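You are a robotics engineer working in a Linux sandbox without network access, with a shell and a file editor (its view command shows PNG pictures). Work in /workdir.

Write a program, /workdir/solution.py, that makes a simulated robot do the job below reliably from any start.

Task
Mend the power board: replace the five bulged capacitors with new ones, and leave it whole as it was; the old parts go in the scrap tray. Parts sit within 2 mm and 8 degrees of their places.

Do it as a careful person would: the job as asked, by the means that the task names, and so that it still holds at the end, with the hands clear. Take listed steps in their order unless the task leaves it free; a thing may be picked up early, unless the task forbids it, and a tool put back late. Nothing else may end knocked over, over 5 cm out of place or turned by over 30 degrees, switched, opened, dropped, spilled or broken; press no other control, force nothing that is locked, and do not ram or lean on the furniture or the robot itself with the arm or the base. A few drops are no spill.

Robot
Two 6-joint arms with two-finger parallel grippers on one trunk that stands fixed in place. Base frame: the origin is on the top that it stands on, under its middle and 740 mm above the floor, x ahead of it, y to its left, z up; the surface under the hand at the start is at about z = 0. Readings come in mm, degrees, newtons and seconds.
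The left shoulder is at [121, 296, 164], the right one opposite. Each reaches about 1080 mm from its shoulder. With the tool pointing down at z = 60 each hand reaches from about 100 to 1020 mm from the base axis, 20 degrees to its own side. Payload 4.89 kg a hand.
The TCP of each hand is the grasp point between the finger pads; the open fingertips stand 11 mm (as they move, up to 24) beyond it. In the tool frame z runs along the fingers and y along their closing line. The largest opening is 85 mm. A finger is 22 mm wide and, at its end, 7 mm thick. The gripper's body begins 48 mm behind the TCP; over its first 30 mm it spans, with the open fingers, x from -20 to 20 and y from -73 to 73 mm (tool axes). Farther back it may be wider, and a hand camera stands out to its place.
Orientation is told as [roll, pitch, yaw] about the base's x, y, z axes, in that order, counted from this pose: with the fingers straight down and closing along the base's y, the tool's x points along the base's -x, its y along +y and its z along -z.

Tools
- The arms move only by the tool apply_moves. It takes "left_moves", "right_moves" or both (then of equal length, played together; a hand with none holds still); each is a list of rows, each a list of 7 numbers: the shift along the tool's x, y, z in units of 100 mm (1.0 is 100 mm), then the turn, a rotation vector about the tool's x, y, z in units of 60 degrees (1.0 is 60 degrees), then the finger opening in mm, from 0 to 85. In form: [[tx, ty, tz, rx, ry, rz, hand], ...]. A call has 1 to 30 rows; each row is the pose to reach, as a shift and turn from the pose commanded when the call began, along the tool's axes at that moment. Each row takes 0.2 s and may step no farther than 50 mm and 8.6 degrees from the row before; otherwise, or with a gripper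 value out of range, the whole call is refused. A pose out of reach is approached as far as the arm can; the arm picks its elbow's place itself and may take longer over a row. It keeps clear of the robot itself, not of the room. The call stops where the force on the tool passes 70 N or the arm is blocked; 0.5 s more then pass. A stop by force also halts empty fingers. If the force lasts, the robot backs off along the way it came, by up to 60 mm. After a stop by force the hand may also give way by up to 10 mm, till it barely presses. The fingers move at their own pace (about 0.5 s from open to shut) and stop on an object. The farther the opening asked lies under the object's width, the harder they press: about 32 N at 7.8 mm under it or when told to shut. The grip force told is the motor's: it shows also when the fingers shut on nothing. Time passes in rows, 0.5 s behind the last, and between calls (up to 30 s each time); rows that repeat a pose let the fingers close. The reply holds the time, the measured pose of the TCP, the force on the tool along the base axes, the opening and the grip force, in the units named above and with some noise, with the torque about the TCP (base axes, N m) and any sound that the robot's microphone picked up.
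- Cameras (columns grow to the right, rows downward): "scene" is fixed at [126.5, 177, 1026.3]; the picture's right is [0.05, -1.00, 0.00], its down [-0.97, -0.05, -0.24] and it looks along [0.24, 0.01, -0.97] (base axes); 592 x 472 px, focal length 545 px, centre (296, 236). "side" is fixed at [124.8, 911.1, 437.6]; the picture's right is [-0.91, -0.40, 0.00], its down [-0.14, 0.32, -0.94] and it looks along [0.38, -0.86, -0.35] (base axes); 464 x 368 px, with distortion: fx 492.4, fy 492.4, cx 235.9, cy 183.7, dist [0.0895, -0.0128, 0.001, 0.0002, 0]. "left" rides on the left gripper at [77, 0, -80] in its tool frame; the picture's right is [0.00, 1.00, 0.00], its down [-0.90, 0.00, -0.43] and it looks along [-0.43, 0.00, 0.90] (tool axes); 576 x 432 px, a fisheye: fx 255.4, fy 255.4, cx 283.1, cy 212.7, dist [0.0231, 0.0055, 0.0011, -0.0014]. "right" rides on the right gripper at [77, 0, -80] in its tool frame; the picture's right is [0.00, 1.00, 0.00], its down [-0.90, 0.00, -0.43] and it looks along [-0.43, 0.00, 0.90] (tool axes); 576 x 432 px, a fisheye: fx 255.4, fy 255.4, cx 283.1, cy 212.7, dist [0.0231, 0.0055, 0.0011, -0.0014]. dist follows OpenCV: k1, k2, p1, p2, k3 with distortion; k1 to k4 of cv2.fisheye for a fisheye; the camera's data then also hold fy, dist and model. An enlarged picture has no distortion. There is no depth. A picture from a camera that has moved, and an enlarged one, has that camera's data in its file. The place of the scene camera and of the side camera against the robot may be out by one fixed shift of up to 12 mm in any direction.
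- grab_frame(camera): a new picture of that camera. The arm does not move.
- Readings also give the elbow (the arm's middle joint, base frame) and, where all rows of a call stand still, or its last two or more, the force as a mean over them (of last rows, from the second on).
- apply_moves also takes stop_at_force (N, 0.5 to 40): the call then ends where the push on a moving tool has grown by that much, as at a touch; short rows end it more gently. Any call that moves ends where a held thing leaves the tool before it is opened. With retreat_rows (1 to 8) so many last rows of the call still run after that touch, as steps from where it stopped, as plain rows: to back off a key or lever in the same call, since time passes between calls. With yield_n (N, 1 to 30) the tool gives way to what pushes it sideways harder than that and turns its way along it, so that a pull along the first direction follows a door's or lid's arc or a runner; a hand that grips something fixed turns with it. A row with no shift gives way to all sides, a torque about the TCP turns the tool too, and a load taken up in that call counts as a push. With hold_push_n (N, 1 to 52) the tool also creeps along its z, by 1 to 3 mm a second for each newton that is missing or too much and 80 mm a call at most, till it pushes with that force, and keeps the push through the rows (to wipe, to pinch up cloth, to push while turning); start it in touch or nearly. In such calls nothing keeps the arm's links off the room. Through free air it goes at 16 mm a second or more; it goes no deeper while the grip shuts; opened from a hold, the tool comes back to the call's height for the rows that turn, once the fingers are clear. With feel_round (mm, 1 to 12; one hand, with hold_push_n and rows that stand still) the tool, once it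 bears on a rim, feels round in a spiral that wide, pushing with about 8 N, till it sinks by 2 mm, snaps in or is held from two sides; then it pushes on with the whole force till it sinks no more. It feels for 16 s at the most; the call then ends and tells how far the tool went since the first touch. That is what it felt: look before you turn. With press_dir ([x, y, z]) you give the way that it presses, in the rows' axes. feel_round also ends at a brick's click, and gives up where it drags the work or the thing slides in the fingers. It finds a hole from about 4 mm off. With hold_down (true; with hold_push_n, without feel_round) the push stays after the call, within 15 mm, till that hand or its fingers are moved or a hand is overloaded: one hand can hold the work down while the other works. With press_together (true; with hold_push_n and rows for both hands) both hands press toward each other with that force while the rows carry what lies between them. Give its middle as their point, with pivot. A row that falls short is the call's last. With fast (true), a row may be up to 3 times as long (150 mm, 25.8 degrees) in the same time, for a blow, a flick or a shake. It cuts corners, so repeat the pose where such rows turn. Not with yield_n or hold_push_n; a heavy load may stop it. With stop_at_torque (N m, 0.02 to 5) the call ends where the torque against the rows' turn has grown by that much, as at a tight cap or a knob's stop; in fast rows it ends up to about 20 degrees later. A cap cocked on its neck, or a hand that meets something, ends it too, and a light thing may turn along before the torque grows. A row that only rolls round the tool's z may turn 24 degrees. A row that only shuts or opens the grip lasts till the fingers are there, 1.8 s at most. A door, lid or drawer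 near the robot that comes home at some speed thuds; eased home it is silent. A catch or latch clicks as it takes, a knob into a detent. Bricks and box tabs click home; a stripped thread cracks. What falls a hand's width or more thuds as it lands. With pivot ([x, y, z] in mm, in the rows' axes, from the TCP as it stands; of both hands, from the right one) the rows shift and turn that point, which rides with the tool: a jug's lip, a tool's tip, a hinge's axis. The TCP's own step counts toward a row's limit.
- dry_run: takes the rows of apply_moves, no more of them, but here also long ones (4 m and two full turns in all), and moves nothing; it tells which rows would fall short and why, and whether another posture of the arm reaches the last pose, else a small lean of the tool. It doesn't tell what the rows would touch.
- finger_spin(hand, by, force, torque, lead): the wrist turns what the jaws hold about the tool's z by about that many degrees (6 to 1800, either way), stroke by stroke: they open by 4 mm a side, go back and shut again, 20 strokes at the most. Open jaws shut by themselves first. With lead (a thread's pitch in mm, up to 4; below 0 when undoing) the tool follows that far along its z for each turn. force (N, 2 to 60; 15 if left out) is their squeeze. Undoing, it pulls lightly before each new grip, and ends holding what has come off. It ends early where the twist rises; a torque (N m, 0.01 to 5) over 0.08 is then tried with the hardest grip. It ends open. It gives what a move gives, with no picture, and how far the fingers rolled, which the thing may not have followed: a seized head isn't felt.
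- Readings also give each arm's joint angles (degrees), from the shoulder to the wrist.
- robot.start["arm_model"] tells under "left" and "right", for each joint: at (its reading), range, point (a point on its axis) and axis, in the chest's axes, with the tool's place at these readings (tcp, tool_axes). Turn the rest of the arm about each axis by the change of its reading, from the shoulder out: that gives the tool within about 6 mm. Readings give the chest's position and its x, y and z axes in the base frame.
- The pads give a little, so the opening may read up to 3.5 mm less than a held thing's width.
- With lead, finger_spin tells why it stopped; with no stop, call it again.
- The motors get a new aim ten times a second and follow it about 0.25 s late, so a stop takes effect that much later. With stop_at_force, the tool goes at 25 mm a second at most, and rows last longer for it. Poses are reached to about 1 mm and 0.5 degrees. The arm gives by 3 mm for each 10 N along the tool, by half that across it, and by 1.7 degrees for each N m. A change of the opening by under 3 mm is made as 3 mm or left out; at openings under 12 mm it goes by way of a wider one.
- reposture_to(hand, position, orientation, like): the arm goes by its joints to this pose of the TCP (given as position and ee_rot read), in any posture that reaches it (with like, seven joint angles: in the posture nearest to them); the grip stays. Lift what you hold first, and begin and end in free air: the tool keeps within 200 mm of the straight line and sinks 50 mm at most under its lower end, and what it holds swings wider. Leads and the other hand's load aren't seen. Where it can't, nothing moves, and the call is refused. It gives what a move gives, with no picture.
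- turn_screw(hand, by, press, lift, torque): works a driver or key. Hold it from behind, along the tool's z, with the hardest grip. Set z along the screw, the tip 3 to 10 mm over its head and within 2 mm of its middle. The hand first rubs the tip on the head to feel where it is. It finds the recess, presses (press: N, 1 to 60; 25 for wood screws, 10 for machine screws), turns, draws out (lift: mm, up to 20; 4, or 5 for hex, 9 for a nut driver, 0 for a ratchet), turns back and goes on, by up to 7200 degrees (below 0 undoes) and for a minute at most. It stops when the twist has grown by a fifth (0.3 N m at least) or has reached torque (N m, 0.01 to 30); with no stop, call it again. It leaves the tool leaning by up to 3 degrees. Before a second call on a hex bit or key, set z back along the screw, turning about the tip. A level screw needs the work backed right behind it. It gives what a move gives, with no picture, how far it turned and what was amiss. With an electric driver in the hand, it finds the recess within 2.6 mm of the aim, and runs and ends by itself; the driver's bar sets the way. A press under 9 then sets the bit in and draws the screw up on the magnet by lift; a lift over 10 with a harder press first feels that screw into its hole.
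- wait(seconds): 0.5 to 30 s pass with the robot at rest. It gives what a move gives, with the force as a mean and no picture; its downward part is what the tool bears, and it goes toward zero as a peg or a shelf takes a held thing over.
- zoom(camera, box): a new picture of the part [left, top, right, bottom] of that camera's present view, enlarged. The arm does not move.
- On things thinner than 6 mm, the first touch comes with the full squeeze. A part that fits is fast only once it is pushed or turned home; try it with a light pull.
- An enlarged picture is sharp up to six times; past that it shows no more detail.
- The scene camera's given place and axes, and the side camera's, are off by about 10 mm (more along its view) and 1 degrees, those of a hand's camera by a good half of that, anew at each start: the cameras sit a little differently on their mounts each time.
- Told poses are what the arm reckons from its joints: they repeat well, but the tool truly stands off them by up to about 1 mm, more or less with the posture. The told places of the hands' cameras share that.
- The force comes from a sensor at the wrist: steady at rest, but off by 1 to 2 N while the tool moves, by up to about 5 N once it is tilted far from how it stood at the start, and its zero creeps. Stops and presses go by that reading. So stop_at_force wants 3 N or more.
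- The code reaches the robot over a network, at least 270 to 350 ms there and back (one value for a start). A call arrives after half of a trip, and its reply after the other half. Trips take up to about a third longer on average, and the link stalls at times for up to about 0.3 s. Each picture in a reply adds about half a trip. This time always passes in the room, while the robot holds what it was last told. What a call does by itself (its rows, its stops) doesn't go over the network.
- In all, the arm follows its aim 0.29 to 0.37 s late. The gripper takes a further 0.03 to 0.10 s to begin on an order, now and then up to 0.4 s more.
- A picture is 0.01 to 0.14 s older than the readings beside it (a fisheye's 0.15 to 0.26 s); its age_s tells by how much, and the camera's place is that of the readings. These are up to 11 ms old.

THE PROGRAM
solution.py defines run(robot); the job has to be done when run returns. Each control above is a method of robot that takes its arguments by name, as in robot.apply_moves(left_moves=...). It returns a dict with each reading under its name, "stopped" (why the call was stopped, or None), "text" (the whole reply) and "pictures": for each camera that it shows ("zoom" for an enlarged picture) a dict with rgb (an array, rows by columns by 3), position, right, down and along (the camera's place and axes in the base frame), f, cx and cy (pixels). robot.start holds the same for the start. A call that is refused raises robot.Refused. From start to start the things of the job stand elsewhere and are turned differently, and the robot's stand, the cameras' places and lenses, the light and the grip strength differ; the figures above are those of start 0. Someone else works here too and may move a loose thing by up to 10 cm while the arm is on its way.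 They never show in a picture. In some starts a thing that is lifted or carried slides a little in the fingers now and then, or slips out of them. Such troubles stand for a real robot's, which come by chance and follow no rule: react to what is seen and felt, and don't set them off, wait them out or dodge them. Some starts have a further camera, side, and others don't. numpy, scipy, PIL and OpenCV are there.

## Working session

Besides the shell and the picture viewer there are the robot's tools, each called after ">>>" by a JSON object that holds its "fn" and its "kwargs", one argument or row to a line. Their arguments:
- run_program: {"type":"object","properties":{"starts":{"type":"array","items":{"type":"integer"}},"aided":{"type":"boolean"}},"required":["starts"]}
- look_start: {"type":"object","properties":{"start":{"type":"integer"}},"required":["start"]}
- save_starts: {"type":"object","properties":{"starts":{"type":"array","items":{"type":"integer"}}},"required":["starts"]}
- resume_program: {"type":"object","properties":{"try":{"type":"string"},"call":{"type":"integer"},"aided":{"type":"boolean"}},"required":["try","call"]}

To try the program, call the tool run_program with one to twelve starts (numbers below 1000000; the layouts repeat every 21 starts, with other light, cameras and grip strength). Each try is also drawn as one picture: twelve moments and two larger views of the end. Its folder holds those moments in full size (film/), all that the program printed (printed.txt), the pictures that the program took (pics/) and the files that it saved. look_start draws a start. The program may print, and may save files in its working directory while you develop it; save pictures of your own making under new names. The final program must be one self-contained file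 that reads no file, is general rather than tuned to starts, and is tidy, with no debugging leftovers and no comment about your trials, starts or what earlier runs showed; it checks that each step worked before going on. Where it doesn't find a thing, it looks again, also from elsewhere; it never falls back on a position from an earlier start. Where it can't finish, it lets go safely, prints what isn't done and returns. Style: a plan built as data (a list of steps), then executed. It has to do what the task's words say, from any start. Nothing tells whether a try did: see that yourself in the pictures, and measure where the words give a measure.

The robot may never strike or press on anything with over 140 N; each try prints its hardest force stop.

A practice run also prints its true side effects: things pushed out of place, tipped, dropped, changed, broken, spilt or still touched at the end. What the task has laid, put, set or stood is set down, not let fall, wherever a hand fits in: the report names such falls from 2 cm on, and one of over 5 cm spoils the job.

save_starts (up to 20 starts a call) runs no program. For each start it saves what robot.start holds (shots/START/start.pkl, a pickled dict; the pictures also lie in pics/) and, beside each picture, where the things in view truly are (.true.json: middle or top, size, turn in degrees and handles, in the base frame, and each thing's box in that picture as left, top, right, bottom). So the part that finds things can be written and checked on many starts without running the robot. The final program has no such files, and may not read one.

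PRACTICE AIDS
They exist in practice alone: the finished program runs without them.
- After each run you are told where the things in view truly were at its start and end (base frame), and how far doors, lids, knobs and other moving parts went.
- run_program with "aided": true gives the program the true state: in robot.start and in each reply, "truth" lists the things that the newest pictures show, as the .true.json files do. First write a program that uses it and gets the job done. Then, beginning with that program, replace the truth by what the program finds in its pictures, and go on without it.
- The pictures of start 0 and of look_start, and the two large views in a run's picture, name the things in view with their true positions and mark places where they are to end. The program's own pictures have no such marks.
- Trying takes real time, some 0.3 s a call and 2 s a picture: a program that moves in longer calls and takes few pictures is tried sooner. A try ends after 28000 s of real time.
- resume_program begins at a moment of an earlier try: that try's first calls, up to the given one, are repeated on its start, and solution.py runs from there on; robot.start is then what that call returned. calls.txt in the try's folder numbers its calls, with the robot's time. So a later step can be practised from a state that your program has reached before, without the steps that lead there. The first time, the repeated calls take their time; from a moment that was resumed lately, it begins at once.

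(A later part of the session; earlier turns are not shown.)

```bash
cd /workdir && ls src w && wc -l src/*.py && cat src/g_job.py
```

```text
src:
a_base.py
b_arm.py
c_view.py
d_find.py
e_parts.py
f_bench.py
g_job.py

w:
b1.py
build.sh
cal7.npy
cal7.npz
cal9.pkl
col.py
dbg.py
dev.py
dv.py
e1.py
e2.py
e3.py
e4.py
e5.py
e6.py
ed.py
fake.py
final.sh
fits9.pkl
hue.py
lay.py
lib0.py
lib1.py
m0.png
m1.png
m2.png
m3.png
mont.py
p1.py
raw.py
show.py
sum.sh
t.png
t.py
t1.png
t1.py
t2.py
t3.py
t4.py
t5.py
t6.py
tile.py
vl.py
  253 src/a_base.py
  221 src/b_arm.py
   87 src/c_view.py
  127 src/d_find.py
  241 src/e_parts.py
  227 src/f_bench.py
  475 src/g_job.py
 1631 total


# ---------------------------------------------------------------- grasps

# How far the hand may lean near the table: away from its camera (above 0) and toward it (below 0).
LEAN_AWAY, LEAN_TOWARD = 55.0, -35.0
FROM_ABOVE = pose(axes=TOOL_DOWN)
PINS_ENTERED = PIN_LENGTH - 2.2     # a part that stands less high over its seat has its pins in the holes
# Where the pins feel for a holder's hole, one place after the other.
HOLE_SEARCH = ((0, 0), (3, 0), (-3, 0), (0, -3), (0, 3), (3, -3), (-3, -3), (-3, 3), (3, 3), (6, 0), (-6, 0))


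def side_grasps(part):
    """Tool poses that grip the can across, with their lean against its axis and the length that the pads touch."""
    half, tip = part.size.length / 2, fingertip(2 * part.size.radius)
    leans = (-90, -70, -55, -45, LEAN_TOWARD, -20, 0, 20, 35, 45, LEAN_AWAY, 70, 90)
    end, roll, lean, bite, margin = combinations((0, 180), range(0, 360, 10), leans, (4, 6, 8, 11), (0.3, 0.55, 0.85))
    across, along = PAD_HALF_WIDTH * abs(heading(lean)[:, :2]).T
    tips = np.stack([np.where(lean < 0, -1, 1) * (across - bite), 0 * lean, along + (margin - 1) * half], -1)
    local = turn(UP, roll) @ pose(tips) @ turn(Y, lean) @ FROM_ABOVE @ pose(-tip * UP)
    axis = carry(inv(local), np.arange(0.5 - half, half)[:, None] * UP)
    touch = np.sum((abs(axis[..., 0]) < PAD_HALF_WIDTH) & (axis[..., 2] < tip), 1)
    level = frame(part.centre, part.axis, np.cross(UP, part.axis) + 1e-6 * part.at[:3, 1])
    return level @ turn(Y, end) @ local, lean + end, np.minimum(touch, 2.5 * bite)


def end_grasps(part):
    """Tool poses that grip a lying part from lid to pins."""
    tip = fingertip(part.size.length + PIN_LENGTH)
    flip, lean, bite, shift = combinations((0, 180), range(-30, 31, 15), (4, 7), (-4, 0, 4))
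    level = frame(part.centre - part.axis * PIN_LENGTH / 2, part.axis, np.cross(UP, part.axis) + 1e-6 * part.at[:3, 1])
    return (frame(place_of(level), level[:3, 0], part.axis) @ turn(Y, lean) @ turn(UP, flip)
            @ pose(np.stack([shift, 0 * shift, bite - tip], -1)))


def top_grasps(part, rolls):
    """Tool poses that grip the part from its top, its stripe by these angles off the camera, and a cost for each."""
    depth, roll = combinations((20, 17, 14), rolls)
    height = part.size.length / 2 - depth + fingertip(2 * part.size.radius)
    return part.at @ turn(UP, 180 + roll) @ pose(height[:, None] * UP) @ FROM_ABOVE, (20 - depth) / 1.5 + abs(roll) / 4


def backed_off(T, by):
    """The pose moved upward in the plane of the finger pads."""
    y = T[..., :3, 1]
    return pose(by * unit(UP - y * y[..., 2:])) @ T


def raised(T, by):
    return pose(by * UP) @ T


def shortfall(values, wanted):
    return np.maximum(wanted - values, 0)


# ---------------------------------------------------------------- the job

class Job(Bench):
    """The handling: each step works from what is known, so it can be tried again after trouble."""

    HOVER = 32.0

    def __init__(self, robot):
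        super().__init__(robot)
        self.failed_grasps, self.used_spots = [], []
        self.snapped = False    # whether the part being fitted was heard to snap in
        self.unloaded = 0.0     # the upward force read with the empty hand over the last part that it took

    def grasp_options(self, part):
        """Rows of (cost, pose, width, opening) for taking the part, the best for what comes next first."""
        poses, lean, touch = side_grasps(part)
        cost = 1.2 * shortfall(touch, 20) + np.where(touch < 9, np.inf, 0)
        if part.old:
            cost += shortfall(abs(wrap(2 * lean) / 2), np.where(wrap(2 * lean) > 0, LEAN_AWAY, -LEAN_TOWARD)) / 2
        else:
            cost += 25 + np.where((lean < LEAN_TOWARD) | (lean > LEAN_AWAY), 30, np.maximum(lean / 10, -lean / 5))
        kinds = [(poses, cost, 2 * part.size.radius)]
        if abs(part.tilt - 90) < 20:
            kinds.append((end_grasps(part), 65, part.size.length + PIN_LENGTH))
        if not part.old:
            kinds.append((*top_grasps(part, (0, -12, 12, -24, 24)), 2 * part.size.radius))
        if part.stuck:
            kinds = [(*top_grasps(part, (-90, 90)), 2 * part.size.radius)]
        hard, loose, cloth = ([solid for solid in solids if solid.distance(part.centre) < 70]
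                              for solids in (self.hard(part), self.bodies(self.loose, part), self.cloth))
        options = []
        for (poses, cost, width), gap in product(kinds, (6.0, 2.5)):
            opening, slant = width + 2 * gap, between(poses[:, :3, 2], -UP)
            cost = cost + 6 - gap + slant / 20 + shortfall(35, slant) / 4 + 15 * abs(poses[:, 2, 1]) + self.arm.effort(poses) / 5
            for failed in self.failed_grasps:
                cost += 12 * (norm(untwist(inv(failed) @ poses), axis=1) < 15)
            keep = cheapest(np.where((slant < 60) & (abs(poses[:, 2, 1]) < 0.6) & self.arm.reaches(poses), cost, np.inf), 2500)
            poses, cost = poses[keep], cost[keep]
            room = np.minimum(Arm.finger_room(poses, opening, hard), Arm.finger_room(poses, width, hard))
            nudge = np.minimum(*(Arm.finger_room(backed_off(poses, by), opening, loose) for by in (0, 8)))
            cost += (np.where((room < 0.8) | (nudge < -5), np.inf, 0) + 4 * shortfall(room, 3) + 6 * shortfall(nudge, 2.5)
                     + 2 * shortfall(Arm.finger_room(poses, opening, cloth), 3))
            keep = cheapest(cost, 700)
            poses, cost = poses[keep], cost[keep]
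            if len(keep):
                room = self.arm.body_room(poses, opening, self.hard(part) + loose)
                cost += np.where(room < 1.5, np.inf, shortfall(room, 8))
                options += [(cost[k], poses[k], width, opening) for k in cheapest(cost, 40)]
        return sorted(options, key=lambda option: option[0])

    def take(self, parts):
        """Grips whichever of the parts is the easiest; each comes with an extra cost."""
        arm, refused = self.arm, []
        options = [(cost + extra, part, *rest) for part, extra in parts for cost, *rest in self.grasp_options(part)]
        for cost, part, grasp, width, opening in sorted(options, key=lambda option: option[0]):
            if all(norm(untwist(inv(other) @ grasp)) > 15 for other in refused):
                arm.opening = opening
                way = self.way_to(backed_off(grasp, self.HOVER))
                if way and arm.allows(way + [grasp]):
                    break
                refused.append(grasp)
        else:
            raise OutOfReach("no part can be gripped where it lies")
        DEBUG("take", part, "cost", cost, "opening", opening, "slant", between(grasp[:3, 2], -UP), "lean", between(grasp[:3, 2], -part.axis), "roll", grasp[2, 1], "refused", len(refused))
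        self.travel(way)
        self.loose = [other for other in self.loose if other is not part]
        seen, self.unloaded = self.confirm(part), arm.read("force")[2]
        grasp = pose((seen.centre - part.centre) * (1, 1, 0)) @ grasp
        if arm.play(arm.line(arm.aim, backed_off(grasp, self.HOVER - 5)) + arm.line(backed_off(grasp, self.HOVER - 5), grasp, 5), stop_at_force=7):
            if norm(place_of(arm.at - grasp)) > 4:
                self.failed_grasps.append(grasp)
                raise Trouble("the fingers met something on their way down")
            arm.play([backed_off(arm.aim, 1)])
        arm.set_fingers(0)
        DEBUG("grip", arm.read("gripper_width"), width, arm.read("gripper_force"), arm.read("force"))
        if not width - 4 - PIN_LENGTH * (width > part.size.length) < arm.read("gripper_width") < width + 2:
            self.failed_grasps.append(grasp)
            arm.set_fingers(opening)
            raise Trouble("the fingers did not close on the part")
        held = seen.moved(inv(arm.at))
        arm.held, arm.grip_width = held.moved(pose(-Y * held.centre[1] * (width < part.size.length))), width

    def confirm(self, part):
        """The part as a picture from here shows it, if it still is where it is thought to be."""
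        seen = follow(part, self.arm.snap(part.centre, 42), pose(part.centre), (2, 2, 0.4, 1.5, 1.5, 4))
        DEBUG("confirm", seen, seen.centre - part.centre, between(seen.axis, part.axis))
        if seen.score < 0.6 or norm(seen.centre - part.centre) > 5 or between(seen.axis, part.axis) > 12:
            raise Trouble("a part is not where it was")
        return seen

    def measure_held(self):
        """Finds how the part sits in the fingers. Returns the picture, or None if the part cannot be made out."""
        arm = self.arm
        view = arm.snap(arm.held.moved(arm.at).centre, 38)
        view.of_grip = True
        part = arm.held.moved(arm.at)
        held = find_in_grip(part, view, arm.at).moved(inv(arm.at))
        DEBUG("held", held, held.centre - arm.held.centre, between(held.axis, arm.held.axis), DBG[:2])
        if held.score < 0.6:
            return None
        arm.held = held
        return view

    def lift(self, by=HOVER):
        self.arm.play(self.arm.line(self.arm.aim, backed_off(self.arm.aim, by), 12))

    def draw_up(self, most):
        """Draws the gripped part up with at most this force, and tells whether it came; if not, it is let back down."""
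        arm, start = self.arm, self.arm.aim
        way = arm.line(start, raised(start, 14), 2)
        stuck = arm.play(way + 3 * way[-1:], False, stop_at_force=most) or arm.read("force")[2] < self.unloaded - 5
        DEBUG("draw", bool(stuck), arm.read("force")[2] - self.unloaded)
        if stuck:
            arm.play(arm.line(arm.aim, start, 2), False)
        return not stuck

    def work_loose(self):
        """Takes a part that sticks fast anew, along the line of its pins, and rocks it slowly over its foot's edges."""
        arm, part = self.arm, self.let_go()
        self.take([(replace(part, stuck=True), 0)])
        start, solids, arm.held.stuck = arm.aim, self.hard(part), False
        for side in (1, -1):
            edge = part.at @ pose((side * part.size.radius, 0, -part.size.length / 2))
            way = edge @ turn(Y, side * np.arange(34)) @ inv(edge) @ start
            room = np.minimum(arm.body_room(way, arm.grip_width, solids), arm.finger_room(way, arm.grip_width, solids))
            way = way[np.logical_and.accumulate(arm.reaches(way) & (room > 0.5))]
            arm.play(way, False)
            if self.draw_up(10):
                return
            arm.play(way[::-1], False)
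        self.let_go()
        raise Trouble("the part sticks fast")

    def let_go(self):
        """Opens the fingers a little and lifts them clear; returns the part as it was left."""
        arm = self.arm
        part, arm.held = arm.held.moved(arm.at), None
        arm.set_fingers(arm.grip_width + 10)
        self.lift()
        return part

    def set_down(self, places, cost, clear, shifts=((0, 0),)):
        """Puts the held part at the best of these poses, well clear of other things; returns it as it was let go."""
        arm, held = self.arm, self.arm.held
        poses, opening = places @ inv(held.at), arm.grip_width + 10
        hull = carry(poses, held.hull())
        hull[..., 2] = np.maximum(hull[..., 2], hull[..., 2].min(1, keepdims=True) + 12)
        solids = self.solids()
        space = np.minimum(distance(solids, hull).min(1) / 12, distance(self.bodies(self.loose, None), hull + 0 * UP, False).min(1) / clear)
        cost = cost + 30 * shortfall(space, 1) + arm.effort(poses) / 4 + norm(place_of(poses - arm.aim), axis=1) / 80
        keep = cheapest(np.where(arm.reaches(poses) & (space > 0.1), cost, np.inf), 1500)
        poses, cost = poses[keep], cost[keep]
        body, fingers = arm.body_room(poses, opening, solids), arm.finger_room(poses, opening, solids)
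        cost += np.where((body < 2) | (fingers < 0.5), np.inf, 0) + 1.5 * shortfall(body, 10) + 2 * shortfall(fingers, 5)
        for k in cheapest(cost, 12):
            way = self.way_to(raised(poses[k], 22))
            if way and arm.allows(way + [poses[k]]):
                break
        else:
            raise OutOfReach("there is no room to set the part down")
        DEBUG("set_down", held.moved(poses[k]), "cost", cost[k], "body", body[k], "fingers", fingers[k], "slant", between(poses[k][:3, 2], -UP))
        self.travel(way)
        self.measure_held()
        planned, now = held.moved(poses[k]), arm.held.moved(poses[k])
        righting = turn(np.cross(now.axis, planned.axis), between(now.axis, planned.axis))
        goal = pose(planned.centre) @ righting @ pose(-now.centre) @ poses[k]
        if min(arm.body_room(goal, opening, solids), arm.finger_room(goal, opening, solids)) < -1:
            raise Trouble("the part has shifted in the fingers")
        for shift in shifts:
            aim = pose(carry(frame(0 * UP, UP, goal[:3, 1]), (*shift, 0))) @ goal
            arm.play(arm.line(arm.aim, raised(aim, 9), 8))
            arm.play(arm.line(arm.aim, raised(aim, -1.5), 1.5), False, stop_at_force=4)
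            DEBUG("down", place_of(arm.at - goal), arm.read("force"))
            if (arm.at - goal)[2, 3] < 2.7:
                return self.let_go()
        raise Trouble("the part met something on its way down")

    def lying_poses(self, spots, tilts):
        """Poses of the held part resting on the spots with the jaws level, and by how much each is not lying flat."""
        held = self.arm.held
        slants = np.arange(LEAN_TOWARD, LEAN_AWAY + 1, 1.0)
        off_flat = abs(between(carry(turn(Y, slants) @ FROM_ABOVE, [held.axis])[:, 0], UP) - 90)
        best = slants[np.argmin(off_flat + abs(slants) / 5)]
        index, yaw, share = combinations(range(len(spots)), range(0, 360, 30), tilts)
        turns = turn(UP, yaw) @ turn(Y, best * share) @ FROM_ABOVE @ pose(axes=held.at[:3, :3])
        lowest = carry(turns, replace(held, at=pose()).hull())[..., 2].min(1, keepdims=True)
        return pose(spots[index.astype(int)] - lowest * UP) @ turns, abs(between(turns[:, :3, 2], UP) - 90)

    def lay_in_tray(self):
        self.find_tray()
        view = self.look(carry(self.tray, (0, 0, TRAY_FLOOR)), 600, 200)
        if not self.note_tray(view, self.tray, 130):
            self.tray = None
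            raise Trouble("the tray is not where it was")
        floor = carry(self.tray, grid(10 - TRAY[0] / 2, TRAY[0] / 2 - 10, 10 - TRAY[1] / 2, TRAY[1] / 2 - 10, 22, 2))
        covered = ndimage.binary_opening(view.sample(floor, view.colours["red"]) < 0.5, iterations=2)
        self.fixed["scrap"] = [Heap(floor, covered, TRAY_FLOOR + 2 * LARGE.radius)]
        DEBUG("tray", untwist(inv(self.board) @ self.tray), covered.sum() * 4)
        spots = np.vstack([patch(-36, 36, -60, 60, TRAY_FLOOR, 12), patch(-12, 12, -36, 36, TRAY_FLOOR + 20, 12)])
        places, off_flat = self.lying_poses(carry(self.tray, spots), (1, 0.7, 0.35))
        off_middle = place_of(places) - carry(self.tray, (0, 0, TRAY_FLOOR))      # the corners are filled first
        self.set_down(places, off_flat / 2 - norm(off_middle[:, :2], axis=1) / 4 + 2.5 * off_middle[:, 2], 12)

    def lay_aside(self):
        """Lays the held part down where the hand can lean over its top to take it again."""
        arm = self.arm
        spots = np.vstack([patch(-290, -150, -110, 110, MAT_TOP, 20), patch(-240, 60, -200, -170, 0, 30)])
        places, off_flat = self.lying_poses(carry(self.mat, spots), (1,))
        level = turn(UP, 180 + bearing(places[:, :3, 2]))
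        again = pose(place_of(places)) @ level @ turn(Y, LEAN_TOWARD) @ FROM_ABOVE @ pose(-22 * UP)
        cost = off_flat + 2 * shortfall(arm.body_room(again, arm.grip_width + 12, self.solids()), 12)
        cost += shortfall(arm.joints(raised(again, self.HOVER))[:, 2], 45)
        cost = np.where(arm.reaches(again) & arm.reaches(raised(again, self.HOVER)), cost, 90)
        cost += sum(6 * (norm(place_of(places) - spot, axis=1) < 30) for spot in self.used_spots)
        part = self.set_down(places, cost, 30)
        self.used_spots.append(part.centre)
        return part

    def stand_on_holder(self):
        holders, scores = map(np.array, zip(*self.holders))
        index, yaw = combinations(range(len(holders)), range(0, 360, 15)).astype(int)
        places = holders[index] @ pose((HOLDER_TOP + self.arm.held.size.length / 2) * UP) @ turn(UP, yaw)
        return self.set_down(places, 60 * (1 - scores[index]), 25, HOLE_SEARCH)

    def put_down(self):
        """Frees the hand: an old part goes in the tray, a new one on a holder if the grip allows."""
        held = self.arm.held
        if held.old:
            return self.lay_in_tray()
        lean = np.degrees(np.arctan2(held.axis[0], -held.axis[2]))
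        can_stand = abs(held.axis[1]) < 0.3 and LEAN_TOWARD - 5 < lean < LEAN_AWAY + 7
        self.loose.append(self.confirm(self.stand_on_holder() if can_stand else self.lay_aside()))

    def take_out(self, socket):
        """Pulls the old part out of the socket and lays it in the tray."""
        arm = self.arm
        if socket not in self.is_old:
            return self.lay_in_tray() if arm.held else self.gather_old_parts()
        self.take([(self.seat(socket, True), 0)])
        del self.is_old[socket]
        if not self.draw_up(35):
            self.is_old[socket] = True
            self.let_go()
            raise Trouble("the old part does not come out")
        self.lift(12)
        self.lay_in_tray()

    def gather_old_parts(self):
        """Looks for all the old parts that are out, and brings those that are not in the tray there."""
        if self.arm.held:
            self.put_down()
        self.loose = [part for part in self.loose if not part.old]
        self.find_loose(True)
        lost = self.missing(True) > 0
        self.loose = [part for part in self.loose if not (part.old and self.in_tray(part))]
        while strays := [(part, 0) for part in self.loose if part.old]:
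            self.take(strays)
            self.lift()
            self.lay_in_tray()
        if lost:
            print("Not every old part could be made out in the tray, but none lies elsewhere.")

    def find_new_parts(self):
        self.find_loose(False)

    def take_new_part(self, size):
        """Takes a new part of this size, or first one that lies on the board or in its way."""
        self.find_new_parts()
        right = [part for part in self.loose if not part.old and part.size == size]
        if not right:
            raise Trouble(f"no {size.name} new part is in sight")
        blocking = [part for part in self.loose if part not in right and part.tilt > 10
                    and any(norm(part.centre - other.centre) < 50 for other in right)]
        self.take([(part, 0) for part in right] + [(part, 20) for part in blocking]
                  + [(part, -100) for part in self.loose if self.on_board(part)])
        if not self.draw_up(11):
            self.work_loose()
        self.lift(18)

    def fit(self, socket):
        """Brings a new part into the grip from above, by way of a holder, and presses it into the socket."""
        for _ in range(8):
            if socket in self.is_old:
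                return self.check_seat(socket)
            if not self.arm.held:
                self.take_new_part(socket.size)
            held = self.arm.held
            if not held.old and held.size == socket.size and held.tilt > 168 and between(held.at[:3, 0], X) < 32:
                self.press_in(socket)
            else:
                self.put_down()
        raise Trouble("the part does not come to stand")

    def sight_socket(self, socket):
        """The pose that a part takes in the socket, from a picture of its empty footprint."""
        seat, half = self.seat(socket).at, socket.size.radius + 6
        foot = seat @ pose(-UP * socket.size.length / 2)
        view = self.arm.snap(place_of(foot), half + 12)
        middle, fit = match(view, foot, footprint(socket.size), (half, half), 6)
        DEBUG("socket", socket.name, middle - place_of(foot), fit)
        if fit < 0.6:
            raise Trouble("the socket is not where it was, or not empty")
        return pose(middle - place_of(foot)) @ seat

    def press_in(self, socket):
        arm = self.arm
        self.travel(self.way_to(raised(self.seat(socket).at @ inv(arm.held.at), 2 * socket.size.radius + 42)))
        seat = self.sight_socket(socket)
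        for height in (16, PIN_LENGTH + 2.5):
            view = self.measure_held()
            if not (view and shows_stripe(arm.held.moved(arm.at), view)):
                raise Trouble("the part and its stripe cannot be made out in the fingers")
            hover = raised(seat, height) @ inv(arm.held.at)
            if arm.play(arm.line(arm.aim, hover, 5) + [hover], stop_at_force=6):
                raise Obstructed("something lies beside the socket")
        DEBUG("hover", untwist(inv(seat) @ arm.at @ arm.held.at))
        seated, self.snapped = seat @ inv(arm.held.at), False
        if self.push(seated, 12) > PINS_ENTERED and self.push(seated, 12, feel_round=3) > PINS_ENTERED:
            raise Trouble("the pins did not find their holes")
        if not self.snapped:
            self.push(seated, 19)
        self.let_go()
        self.push_home(seat @ pose(UP * socket.size.length / 2))
        self.is_old[socket] = False

    def push(self, goal, force, **options):
        """Pushes down with this force, and listens for the snap. Returns how far the hand stays above the goal."""
        arm = self.arm
        arm.play([arm.aim] * (2 if options else 12), hold_push_n=force, **options)
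        self.snapped = (self.snapped or "snap" in arm.heard) and "pop" not in arm.heard
        DEBUG("press", force, options, untwist(inv(goal) @ arm.at), arm.heard, arm.read("force"), [l[-20:] for l in arm.reply["text"].splitlines() if "first touch" in l])
        return (arm.at - goal)[2, 3]

    def push_home(self, lid):
        """Presses on the part's lid with the shut fingers."""
        arm = self.arm
        touching = pose(place_of(lid) + UP * fingertip(0), arm.aim[:3, :3])
        arm.play(arm.line(arm.aim, raised(touching, 12), 15))
        arm.set_fingers(0)
        arm.play([raised(touching, 4)] * 2)
        proud = self.push(touching, 30)
        self.lift()
        arm.set_fingers(40)
        if proud > (1.8 if self.snapped else 0.8):
            raise Trouble("the part did not snap in")

    def check_seat(self, socket):
        """Looks whether the new part sits in the socket; if not, it counts as loose again."""
        seat = self.seat(socket)
        view = self.look(seat.centre, 42, 170, bearing(seat.at[:3, 0]), 15)
        seen = follow(seat, view, pose(seat.centre), (2, 2, 0.4, 1.5, 1.5, 4))
        off = untwist(inv(seat.at) @ seen.at)
        DEBUG("seat", socket.name, seen, off, shows_stripe(seen, view))
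        if seen.score < 0.6 or norm(off[:3]) > 4 or norm(off[3:]) > 10:
            del self.is_old[socket]
            raise Trouble("the new part does not sit in its socket")

    def withdraw(self):
        self.travel(self.way_to(pose(self.hub + 250 * UP, TOOL_DOWN)))

    def survey_again(self):
        """Frees the hand, forgets where things stand and looks at everything anew."""
        if self.arm.held:
            with suppress(Trouble):
                self.put_down()
            self.lift()
        self.find_board()
        self.find_holders()
        if self.arm.held:
            self.put_down()
        self.loose = []
        self.find_new_parts()

    def attempt(self, name, step, *arguments):
        """Runs a step till it works, and tells whether it did. An obstruction or two failures call for a new survey."""
        doubt = 0
        for failures in range(TRIES):
            try:
                if failures and self.arm.aim[2, 3] < 90:
                    self.lift()
                if doubt >= 2 and self.holders:
                    doubt = 0
                    self.survey_again()
                DEBUG("STEP", name)
                step(self, *arguments)
                return True
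            except (Trouble, self.robot.Refused) as trouble:
                print(f"{name}: {trouble}")
                doubt += 2 if isinstance(trouble, Obstructed) else 1
        return False

    def give_up(self):
        if self.arm.held:
            self.put_down()
        self.withdraw()


TRIES = 9
PLAN = [
    ("make room", Job.make_room),
    ("find the board", Job.find_board),
    ("find the tray", Job.find_tray),
    ("find the holders", Job.find_holders),
    ("find the new parts", Job.find_new_parts),
    *[(f"put the old {socket.name} in the tray", Job.take_out, socket) for socket in reversed(SOCKETS)],
    ("count the old parts in the tray", Job.gather_old_parts),
    *[(f"fit a new {socket.name}", Job.fit, socket) for socket in SOCKETS],
    ("withdraw", Job.withdraw),
]


def run(robot):
    job = Job(robot)
    for done, step in enumerate(PLAN):
        if not job.attempt(*step):
            job.attempt("let go", Job.give_up)
            print("Not done:", "; ".join(name for name, *_ in PLAN[done:]))
            return
    print("All five capacitors are replaced.")
```

```bash
cd /workdir && cat src/a_base.py src/b_arm.py && cat w/build.sh w/final.sh w/dev.py w/sum.sh
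```

```text
"""Replace the five bulged capacitors of a power board.

One hand does the work with its own camera while the other arm waits aside. The old parts are
pulled and laid in the tray. Each new part is stood on a holder of the mat, taken again from
above, measured in the fingers, turned stripe to white mark and pressed in till it snaps.
Lengths are in mm and angles in degrees; a pose is a 4 x 4 matrix in the base frame.
"""
from contextlib import suppress
from dataclasses import dataclass, replace
from functools import cached_property
from itertools import product

import cv2
import numpy as np
from numpy.linalg import inv, norm
from scipy import ndimage
from scipy.optimize import least_squares
from scipy.spatial.transform import Rotation


# ---------------------------------------------------------------- the kit

@dataclass(frozen=True)
class Size:
    name: str
    radius: float
    length: float


@dataclass(frozen=True)
class Socket:
    name: str
    x: float
    y: float
    size: Size
    stripe: float       # the bearing of its white mark


LARGE, SMALL = Size("large", 15.0, 40.0), Size("small", 11.0, 30.0)
PIN_LENGTH, PIN_SPAN = 5.5, 10.0

# The board's frame: origin on the table under its middle, x away from the transformer.
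SOCKETS = (Socket("C1", -22, 32, LARGE, 180), Socket("C2", -22, -28, LARGE, 180), Socket("C3", 38, 40, SMALL, -90),
           Socket("C4", 38, -8, SMALL, -90), Socket("C5", 84, -38, SMALL, -90))
PCB_TOP = 18.0
BOARD_PLATE = (240, 148)
BOARD_BOXES = (((-120, -74, 0), (120, 74, 8)), ((-114, -68, 0), (114, 68, PCB_TOP)),
               ((-100, -22, 0), (-70, 50, 70)), ((-109, -6, 0), (-61, 34, 63)),      # transformer
               ((82, 10, 0), (108, 58, 50)), ((-103, -54, 0), (-73, -42, 30)),       # heat sink, terminal
               ((3, -62, 0), (46, -42, 21.5)), ((78, -11, 0), (91, -1, 21.5)))       # resistors
MAT, MAT_TOP = (640, 280), 4.0
HOLDER_SIDE, HOLDER_HOLE, HOLDER_TOP = 38.0, 15.0, 11.0
TRAY, TRAY_FLOOR, TRAY_RIM = (140, 190), 8.0, 29.0
LEAFLET_WIDTH, LEAFLET_LENGTH, LEAFLET_SLOPE = 420.0, 306.0, 60.0


class Trouble(Exception):
    """A step did not work out as planned; it may be tried again."""


class OutOfReach(Trouble):
    """The arm has no clear way to where it is needed."""


class Obstructed(Trouble):
    """Something stands where nothing was thought to be."""


# ---------------------------------------------------------------- geometry

X, Y, UP = np.eye(3)
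TOOL_DOWN = np.diag([-1.0, 1.0, -1.0])


def unit(v):
    v = np.asarray(v, float)
    return v / (norm(v, axis=-1, keepdims=True) + 1e-12)


def dot(a, b):
    return np.sum(a * b, axis=-1)


def wrap(degrees):
    return (degrees + 180) % 360 - 180


def heading(degrees):
    a = np.radians(degrees)
    return np.stack([np.cos(a), np.sin(a), 0 * a], -1)


def bearing(v):
    return np.degrees(np.arctan2(v[..., 1], v[..., 0]))


def between(a, b):
    return np.degrees(np.arccos(np.clip(dot(unit(a), unit(b)), -1, 1)))


def pose(position=(0, 0, 0), axes=np.eye(3)):
    position = np.asarray(position, float)
    T = np.zeros(np.broadcast_shapes(position.shape[:-1], axes.shape[:-2]) + (4, 4))
    T[..., :3, :3], T[..., :3, 3], T[..., 3, 3] = axes, position, 1
    return T


def turned(rotvec):
    """The pose that turns by a rotation vector in degrees (or by each of many)."""
    rotvec = np.radians(rotvec)
    axes = Rotation.from_rotvec(rotvec.reshape(-1, 3)).as_matrix()
    return pose(axes=axes.reshape(rotvec.shape[:-1] + (3, 3)))


def turn(axis, degrees):
    return turned(unit(axis) * np.asarray(degrees, float)[..., None])


def twist(six):
    six = np.asarray(six, float)
    return pose(six[..., :3]) @ turned(six[..., 3:])


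def untwist(T):
    rotvec = Rotation.from_matrix(T[..., :3, :3]).as_rotvec()
    return np.concatenate([T[..., :3, 3], np.degrees(rotvec)], -1)


def frame(position, z, near_y):
    """The pose with this z axis whose y axis is nearest to near_y."""
    z = unit(z)
    x = unit(np.cross(near_y, z))
    return pose(position, np.stack(np.broadcast_arrays(x, np.cross(z, x), z), -1))


def flat(x, y, yaw, z=0.0):
    return pose((x, y, z)) @ turn(UP, yaw)


def place_of(T):
    return T[..., :3, 3]


def carry(T, points):
    """Points given in the frame T, in its parent frame. Many poses give a set of points each."""
    points = np.asarray(points, float) @ np.swapaxes(T[..., :3, :3], -1, -2)
    return points + (place_of(T) if T.ndim == 2 else place_of(T)[..., None, :])


def grid(x0, x1, y0, y1, z, step):
    x, y = np.meshgrid(np.arange(x0, x1 + step / 2, step), np.arange(y0, y1 + step / 2, step))
    return np.stack([x, y, np.full(x.shape, z)], -1)


def combinations(*values):
    return np.array(list(product(*values)), float).T


# ---------------------------------------------------------------- solids

class Box:
    def __init__(self, at, low, high):
        low, high = np.array(low, float), np.array(high, float)
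        at = at @ pose((low + high) / 2)
        self.centre, self.inward, self.half = place_of(at), inv(at), (high - low) / 2

    def outside(self, local):
        return np.abs(local) - self.half

    def distance(self, points):
        out = self.outside(carry(self.inward, points))
        return norm(np.maximum(out, 0), axis=-1) + np.minimum(out.max(-1), 0)


class Cylinder(Box):
    def __init__(self, at, radius, low, high):
        super().__init__(at, (-radius, -radius, low), (radius, radius, high))

    def outside(self, local):
        return np.stack([np.hypot(local[..., 0], local[..., 1]), np.abs(local[..., 2])], -1) - self.half[1:]


def slab(at, size, top):
    return Box(at, (-size[0] / 2, -size[1] / 2, -10), (size[0] / 2, size[1] / 2, top))


class Heap:
    """Something shapeless that covers some points of a level grid, up to a height."""

    def __init__(self, points, covered, top):
        steps = np.array([points[1, 0], points[0, 1]]) - points[0, 0]
        self.corner, self.step, self.axes, self.top = points[0, 0], norm(steps[0]), unit(steps), top
        self.gap = ndimage.distance_transform_edt(~covered) if covered.any() else np.full(covered.shape, np.inf)

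    def distance(self, points):
        cell = np.nan_to_num(points - self.corner) @ self.axes.T / self.step
        nearest = np.clip(cell, 0, np.array(self.gap.shape) - 1)
        aside = np.hypot(self.gap[tuple(np.moveaxis(nearest.round().astype(int), -1, 0))], norm(cell - nearest, axis=-1))
        return np.hypot(aside * self.step, np.maximum(points[..., 2] - self.top, 0))


def distance(solids, points, table=True):
    """From each point to the nearest of the solids or the table."""
    nearest = points[..., 2] + (0 if table else np.inf)
    for solid in solids:
        nearest = np.minimum(nearest, solid.distance(points))
    return nearest


@dataclass(eq=False)
class Part:
    """A capacitor. Its frame: origin in the can's middle, z toward its top, x toward the stripe."""
    size: Size
    old: bool
    at: np.ndarray
    score: float = 0.0
    stuck: bool = False

    @property
    def colour(self):
        return "old" if self.old else "new"

    @property
    def centre(self):
        return place_of(self.at)

    @property
    def axis(self):
        return self.at[:3, 2]

    @property
    def tilt(self):
        return between(self.axis, UP)

    @property
    def lowest(self):
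        """The lowest point of the can."""
        downhill = unit(self.axis * self.axis[2] - UP)
        return self.centre - np.sign(self.axis[2]) * self.axis * self.size.length / 2 + downhill * self.size.radius

    def moved(self, T):
        return replace(self, at=T @ self.at)

    def solids(self):
        half = self.size.length / 2
        return [Cylinder(self.at, self.size.radius, -half, half),
                Cylinder(self.at, PIN_SPAN / 2 + 1, -half - PIN_LENGTH, 0)]

    def hull(self):
        ring, half = heading(np.arange(0, 360, 30)), self.size.length / 2
        rings = [ring * self.size.radius + UP * z for z in (-half, 0, half)]
        return carry(self.at, np.vstack(rings + [ring[::3] * PIN_SPAN / 2 - UP * (half + PIN_LENGTH)]))


# ---------------------------------------------------------------- the arm

PAD_HALF_WIDTH, PAD_LENGTH, OPEN = 11.0, 37.5, 85.0


def fingertip(opening):
    """How far the fingertips stand beyond the TCP; they swing on links of 57.5 mm."""
    return np.sqrt(57.5 ** 2 - (opening / 2 - 5.7) ** 2) - 33


def finger_balls(opening):
    """Balls (x, y, z, radius) in the tool frame that outline both finger pads."""
    tip = fingertip(opening)
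    return np.array([(x, side * (opening / 2 + y), tip - back, 0.5)
                     for side in (-1, 1) for x in (-10.5, -5, 0, 5, 10.5) for y in (0.5, 7)
                     for back in ((0.5, 5, 11, 18, 27, 37) if abs(x) != 5 else (0.5,))])


def hand_balls(opening):
    """The same for the fingers' links, the gripper's body and its camera."""
    tip, half = fingertip(opening), opening / 2
    balls = []
    for side, x in product((-1, 1), (-1, 1)):
        balls += [(3 * x, side * (half + 8), tip - 20, 5), (4 * x, side * (half + 10), tip - 30, 7),
                  (8 * x, side * (half + 8), tip - 45, 9), (4 * x, side * (half + 24), tip - 50, 9),
                  (4 * x, side * (half / 2 + 44), tip - 72, 11), (10 * x, side * (half / 2 + 10), tip - 70, 12),
                  (4 * x, side * 60, -78, 12), (6 * x, side * 22, -68, 18)]
    for side in (-1, 1):
        balls += [(81, side * 13, -92, 21), (-44, side * 12, -98, 16), (-44, side * 12, -118, 16)]
    balls += [(55, 0, -108, 14)] + [(0, 0, z, 43) for z in (-108, -135, -165, -200)]
    return np.array(balls, float)


class Arm:
    """Kinematics and motion of one arm. It keeps track of the pose that was last commanded."""

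    def __init__(self, robot, name):
        self.robot, self.name, self.side = robot, name, 1 if name == "right" else -1
        model = robot.start["arm_model"][name]
        points, lift_axis = np.array(model["point"]), np.array(model["axis"][1])
        self.base = points[0] + robot.start["chest position"]
        self.upper = norm(np.cross(points[3] - points[2], lift_axis))
        self.fore = norm(np.cross(points[4] - points[3], lift_axis))
        self.offset = abs((points[6] - points[0]) @ lift_axis)
        self.wrist = abs((points[6] - points[5]) @ model["axis"][5])
        self.hand = abs((model["tcp"] - points[5]) @ model["axis"][6])
        limits = np.delete(np.array(model["range"], float), 2, 0) + (4, -4)
        limits[2, 0], limits[4] = 16, (22, 158)     # clear of the stretched and the folded-wrist postures
        self.limits = limits
        self.reply = robot.start
        self.at = self.aim = self.read_pose()
        self.opening = OPEN
        self.lens = robot.start["pictures"][name]
        self.told_mount = inv(self.at) @ camera_pose(self.lens)
        self.mount_error = np.zeros(6)
        self.held = None        # the part in the fingers, in the tool frame
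        self.grip_width, self.heard = 0.0, ""

    def read(self, what):
        return self.reply[f"{self.name}_{what}"]

    def read_pose(self):
        axes = Rotation.from_euler("xyz", self.read("ee_rot"), degrees=True).as_matrix()
        return pose(self.read("position"), axes @ TOOL_DOWN)

    @property
    def mount(self):
        return self.told_mount @ twist(self.mount_error)

    def solve(self, T):
        """Joint angles (NaN out of reach) for tool poses, and balls that outline the arm there."""
        z = T[..., :3, 2]
        last = place_of(T) - self.hand * z
        out = last - self.base
        with np.errstate(invalid="ignore"):
            swing = bearing(out) - np.degrees(np.arcsin(self.side * self.offset / norm(out[..., :2], axis=-1)))
            ahead, across = heading(swing), heading(swing + 90)
            link = unit(np.cross(z, across))
            wrist = last - self.wrist * link
            far, high = dot(wrist - self.base, ahead), (wrist - self.base)[..., 2]
            bend = np.arccos((far ** 2 + high ** 2 - self.upper ** 2 - self.fore ** 2) / (2 * self.upper * self.fore))
            lift = np.arctan2(far, high) - np.arctan2(self.fore * np.sin(bend), self.upper + self.fore * np.cos(bend))
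            joints = np.degrees(np.stack([
                self.side * np.radians(wrap(swing)), lift, bend,
                lift + bend - np.arctan2(-link[..., 2], dot(link, ahead)), np.arccos(self.side * dot(z, across)),
                self.side * np.arctan2(dot(link, T[..., :3, 1]), -dot(link, T[..., :3, 0]))], -1))
        inward = self.side * self.offset * across
        elbow = self.base + self.upper * (np.sin(lift)[..., None] * ahead + np.cos(lift)[..., None] * UP)
        balls = [(last, 50), (last - 30 * z, 50), ((last + wrist) / 2, 48), (wrist - 30 * link, 50)]
        balls += [(wrist - k * inward, 50) for k in (0, 0.4, 0.8, 1.2)]
        balls += [(elbow + k * (wrist - inward - elbow), 52) for k in np.linspace(0, 0.88, 8)]
        balls += [(self.base + inward + k * (elbow - self.base), 72) for k in np.linspace(0, 1, 6)]
        return joints, np.stack([centre for centre, _ in balls], -2), np.array([radius for _, radius in balls])

    def joints(self, T):
        return self.solve(T)[0]

    def reaches(self, T):
        joints = self.joints(T)
        return np.all((joints > self.limits[:, 0]) & (joints < self.limits[:, 1]), -1)

    def effort(self, T, start=None):
        """About how many rows it takes to get to each pose, with a surcharge for a stretched arm."""
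        joints = self.joints(T)
        change = np.abs(joints - self.joints(self.aim if start is None else start))
        return norm(change[..., 3:], axis=-1) / 8 + np.maximum(0, 35 - joints[..., 2]) / 3

    def body_room(self, T, opening, solids):
        """The least gap between the solids and the hand (without its pads) or arm, at each pose."""
        hand = hand_balls(opening)
        _, centres, radii = self.solve(T)
        centres = np.concatenate([carry(T, hand[:, :3]), centres], -2)
        return (distance(solids, centres) - np.concatenate([hand[:, 3], radii + 10])).min(-1)

    @staticmethod
    def finger_room(T, opening, solids):
        balls = finger_balls(opening)
        return (distance(solids, carry(T, balls[:, :3])) - balls[:, 3]).min(-1)

    def room(self, T, solids):
        """The least gap round the whole arm as it is now, with what it holds."""
        opening = self.grip_width if self.held else self.opening
        room = np.minimum(self.body_room(T, opening, solids), self.finger_room(T, opening, solids))
        if self.held:
            room = np.minimum(room, distance(solids, carry(T, self.held.hull())).min(-1))
        return np.where(self.reaches(T), room, -np.inf)

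    def line(self, start, end, step=45.0):
        """Poses, a row apart, on the straight way; the last joint turns the way its range allows."""
        roll = self.joints(np.stack([start, end]))[:, 5]
        count = max(1, int(np.ceil(norm(place_of(end) - place_of(start)) / step)))
        while count < 200:
            share = np.linspace(0, 1, count + 1)
            mixed = start + share[:, None, None] * (end - start)
            poses = frame(place_of(mixed), mixed[:, :3, 2], Y)
            missing = self.side * (roll[0] + share * (roll[1] - roll[0]) - self.joints(poses)[:, 5])
            if np.isnan(missing).any():
                break
            poses = poses @ turn(UP, missing)
            widest = norm(untwist(inv(poses[:-1]) @ poses[1:])[:, 3:], axis=1).max()
            if widest <= 8.2:
                return list(poses[1:])
            count = int(np.ceil(count * widest / 8.2))
        raise OutOfReach("no straight way between two poses")

    def route(self, end, solids, hub):
        """The lowest clear way to a pose: straight, over the top, or by way of the hub; else None."""
        start = self.aim
        needed = min(12.0, self.room(np.stack([start, end]), solids).min() - 1)
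        top = max(start[2, 3], end[2, 3])
        ways = [[]] + [[pose(UP * (top + lift - T[2, 3])) @ T for T in (start, end)] for lift in (0, 25, 50, 90, 140)]
        for height in (130, 200, 280):
            over = pose((*hub[:2], height), TOOL_DOWN)
            rolls = self.joints(np.stack([start, end, over]))[:, 5]
            via = [over @ turn(UP, self.side * (roll - rolls[2])) for roll in np.nan_to_num(rolls[:2])]
            ways += [via, [pose(UP * 50) @ start, *via, pose(UP * 50) @ end]]
        for via in ways:
            stops = [start, *via, end]
            try:
                legs = [self.line(a, b) for a, b in zip(stops, stops[1:]) if not np.allclose(a, b, atol=1e-3)]
                fine = np.array([T for a, b in zip(stops, stops[1:]) for T in self.line(a, b, 8)])
            except OutOfReach:
                continue
            if self.room(fine, solids).min() >= max(needed, -5):
                return [T for leg in legs for T in leg + leg[-1:]] or [end]
        return None

    def rows(self, poses):
        steps = untwist(inv(self.aim) @ np.array(poses))
        for before, rotvec in zip(steps[:-1, 3:], steps[1:, 3:]):       # a turn may go on past 180 degrees
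            if norm(rotvec - before) > 180:
                rotvec -= 360 * unit(rotvec)
        steps /= (100, 100, 100, 60, 60, 60)
        return {f"{self.name}_moves": [[*map(float, step), float(self.opening)] for step in steps]}

    def allows(self, poses):
        """Whether the robot itself finds these poses in reach, one after the other."""
        try:
            return "short" not in self.robot.dry_run(**self.rows(poses[::-1][::len(poses) // 30 + 1][::-1]))["text"]
        except self.robot.Refused:
            return False

    def play(self, poses, free=True, **options):
        """Run through the poses. Returns why the arm stopped early, or None."""
        poses, self.heard = list(poses), ""
        for first in range(0, len(poses), 30):
            chunk = poses[first:first + 30]
            self.reply = self.robot.apply_moves(**self.rows(chunk), **options)
            self.heard += " ".join(line for line in self.reply["text"].splitlines() if "heard" in line)
            self.aim, self.at = chunk[-1], self.read_pose()
            lag = untwist(inv(self.aim) @ self.at)
            if self.reply["stopped"] or "hold_push_n" in options or (free and norm(lag[:3]) > 2.5):
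                self.aim = self.at
            elif free:
                self.aim = self.aim @ twist(0.12 * lag)
            if self.held and self.read("gripper_width") < 2 * self.held.size.radius - 8:
                self.held = None
                raise Trouble("the part slipped out of the fingers")
            if self.reply["stopped"]:
                return self.reply["stopped"]
        return None

    def set_fingers(self, opening, free=False):
        self.opening = opening
        self.play([self.aim] * 2, free)

    def snap(self, target=None, radius=None):
        """A picture by the hand's camera: whole, or enlarged to show a ball round the target."""
        if target is None:
            picture = self.robot.grab_frame(camera=self.name)["pictures"][self.name]
        else:
            eye = View(self.lens, self.at @ self.mount)
            height, width = self.lens["rgb"].shape[:2]
            half = np.clip(self.lens["f"] * np.arctan(radius / norm(target - eye.position)), 44, height / 2)
            u, v = np.clip(eye.project(target), half, (width - half, height - half))
            box = [int(round(edge)) for edge in (u - half, v - half, u + half, v + half)]
            picture = self.robot.zoom(camera=self.name, box=box)["pictures"]["zoom"]
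        self.at = camera_pose(picture) @ inv(self.told_mount)       # the arm may have settled since its last reply
        return View(picture, camera_pose(picture) @ twist(self.mount_error))

#!/bin/sh
cd /workdir; cat src/*.py w/dev.py $1 > solution.py; python3 -m pyflakes solution.py 2>/dev/null; python3 -c "import solution"
#!/bin/sh
cd /workdir; cat src/*.py | grep -v -E '^\s*(DEBUG|DBG|LOG)' > solution.py; python3 -m pyflakes solution.py; python3 -c "import solution"; wc -l solution.py


# ======== development only
import json, time as _time, builtins
np.set_printoptions(suppress=True, precision=2, linewidth=220)
_N=[0]; _J=[None]; _C=[0]; _LOGF=[None]; _OUT=[]
def _fmt(a):
    if isinstance(a,Part): return f"<{a.colour} {a.size.name} {a.centre.round(1)} tilt {a.tilt:.1f} hd {bearing(a.axis):.0f} sc {a.score:.2f}>"
    if isinstance(a,(float,np.floating)): return f"{a:.2f}"
    if isinstance(a,list) and a and isinstance(a[0],Part): return ' '.join(map(_fmt,a))
    return str(a).replace('\n','')
def DEBUG(*a):
    if _LOGF[0] is None: _LOGF[0]=open('log.txt','w')
    t=_J[0].arm.reply.get('clock',0) if _J[0] else 0
    builtins.print(f"[{t:5.0f} c{_C[0]} p{_N[0]-1}]",*map(_fmt,a),file=_LOGF[0],flush=True)
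def print(*a): DEBUG('PRINT',*a); builtins.print(*a)
_snap=Arm.snap
def _snap2(self,target=None,radius=None):
    import sys
    v=_snap(self,target,radius); pic=v.picture; f=sys._getframe(1); name=f.f_code.co_name
    if name=='look': name=f.f_back.f_code.co_name
    d={k:(x.tolist() if isinstance(x,np.ndarray) else x) for k,x in pic.items() if k!='rgb'}
    d.update(tool=self.at,cal=self.mount_error,target=target,board=_J[0].board,held=self.held and [self.held.size.name,self.held.old,self.held.at],truth=_T[0])
    p=f.f_locals.get('part') or (self.held and self.held.moved(self.at))
    if isinstance(p,Part): d['part']=[p.size.name,p.old,p.at]
    n=f'd{_N[0]:03d}_{name.strip("<>")}'; _N[0]+=1
    json.dump(d,open(n+'.json','w'),default=lambda o:o.tolist()); cv2.imwrite(n+'.png',pic['rgb'][...,::-1]); return v
Arm.snap=_snap2
_T=[None]
class _Rob:
    def __init__(s,r): s.r=r; s.start=r.start; s.Refused=r.Refused
    def __getattr__(s,n):
        def f(**k):
            _C[0]+=1; out=getattr(s.r,n)(**k)
            if out.get('pictures') and 'truth' in out: _T[0]=out['truth']
            if out.get('stopped'): DEBUG('  stopped:',out['stopped'].split(': ',1)[-1][:70])
            for l in out['text'].splitlines():
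                if 'heard' in l or 'leant' in l or (n=='dry_run' and 'short' in l): DEBUG('  ',l[:200])
            return out
        return f
_ji=Job.__init__
def _ji2(self,robot): _ji(self,robot); _J[0]=self
Job.__init__=_ji2
_fp=find_parts
def find_parts(*a):
    LOG.clear(); r=_fp(*a); DEBUG('found',r,[l[1][0] for l in LOG]); return r
_adj=adjust
def adjust(*a):
    r=_adj(*a); DEBUG('adjust',untwist(r[0]),r[1],[len(sight_marks(v,r[0],1)) for v in a[0]]); return r
_to=Job.take_out
def _to2(self,socket):
    if socket.name=='C5':
        json.dump(dict(board=self.board,tray=self.tray,leaflet=self.leaflet,mat=self.mat,holders=[h for h,_ in self.holders],loose=[[p.size.name,p.old,p.at] for p in self.loose]),open('bench.json','w'),default=lambda o:o.tolist())
    return _to(self,socket)
PLAN=[tuple(_to2 if x is _to else x for x in p) for p in PLAN]
_run=run
def run(robot):
    t=_time.process_time()
    try: _run(_Rob(robot))
    finally: print('END clock',_J[0].arm.reply.get('clock'),'cpu',round(_time.process_time()-t),'calls',_C[0],'pics',_N[0])
#!/bin/sh
# short digest of a dev log
for d in "$@"; do echo "== $d"; grep -E "PRINT|leaflet|draw True|found|press |seat |stopped|leant|short|take <new|walls|holders \[" runs/$d/log.txt | grep -v -e "it sank and bears" -e "take <new.*lean 0.00" | sed -e 's/opening//; s/ \+/ /g; s/the force on the tool changed.*/force/' | cut -c1-${W:-170}; done
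```

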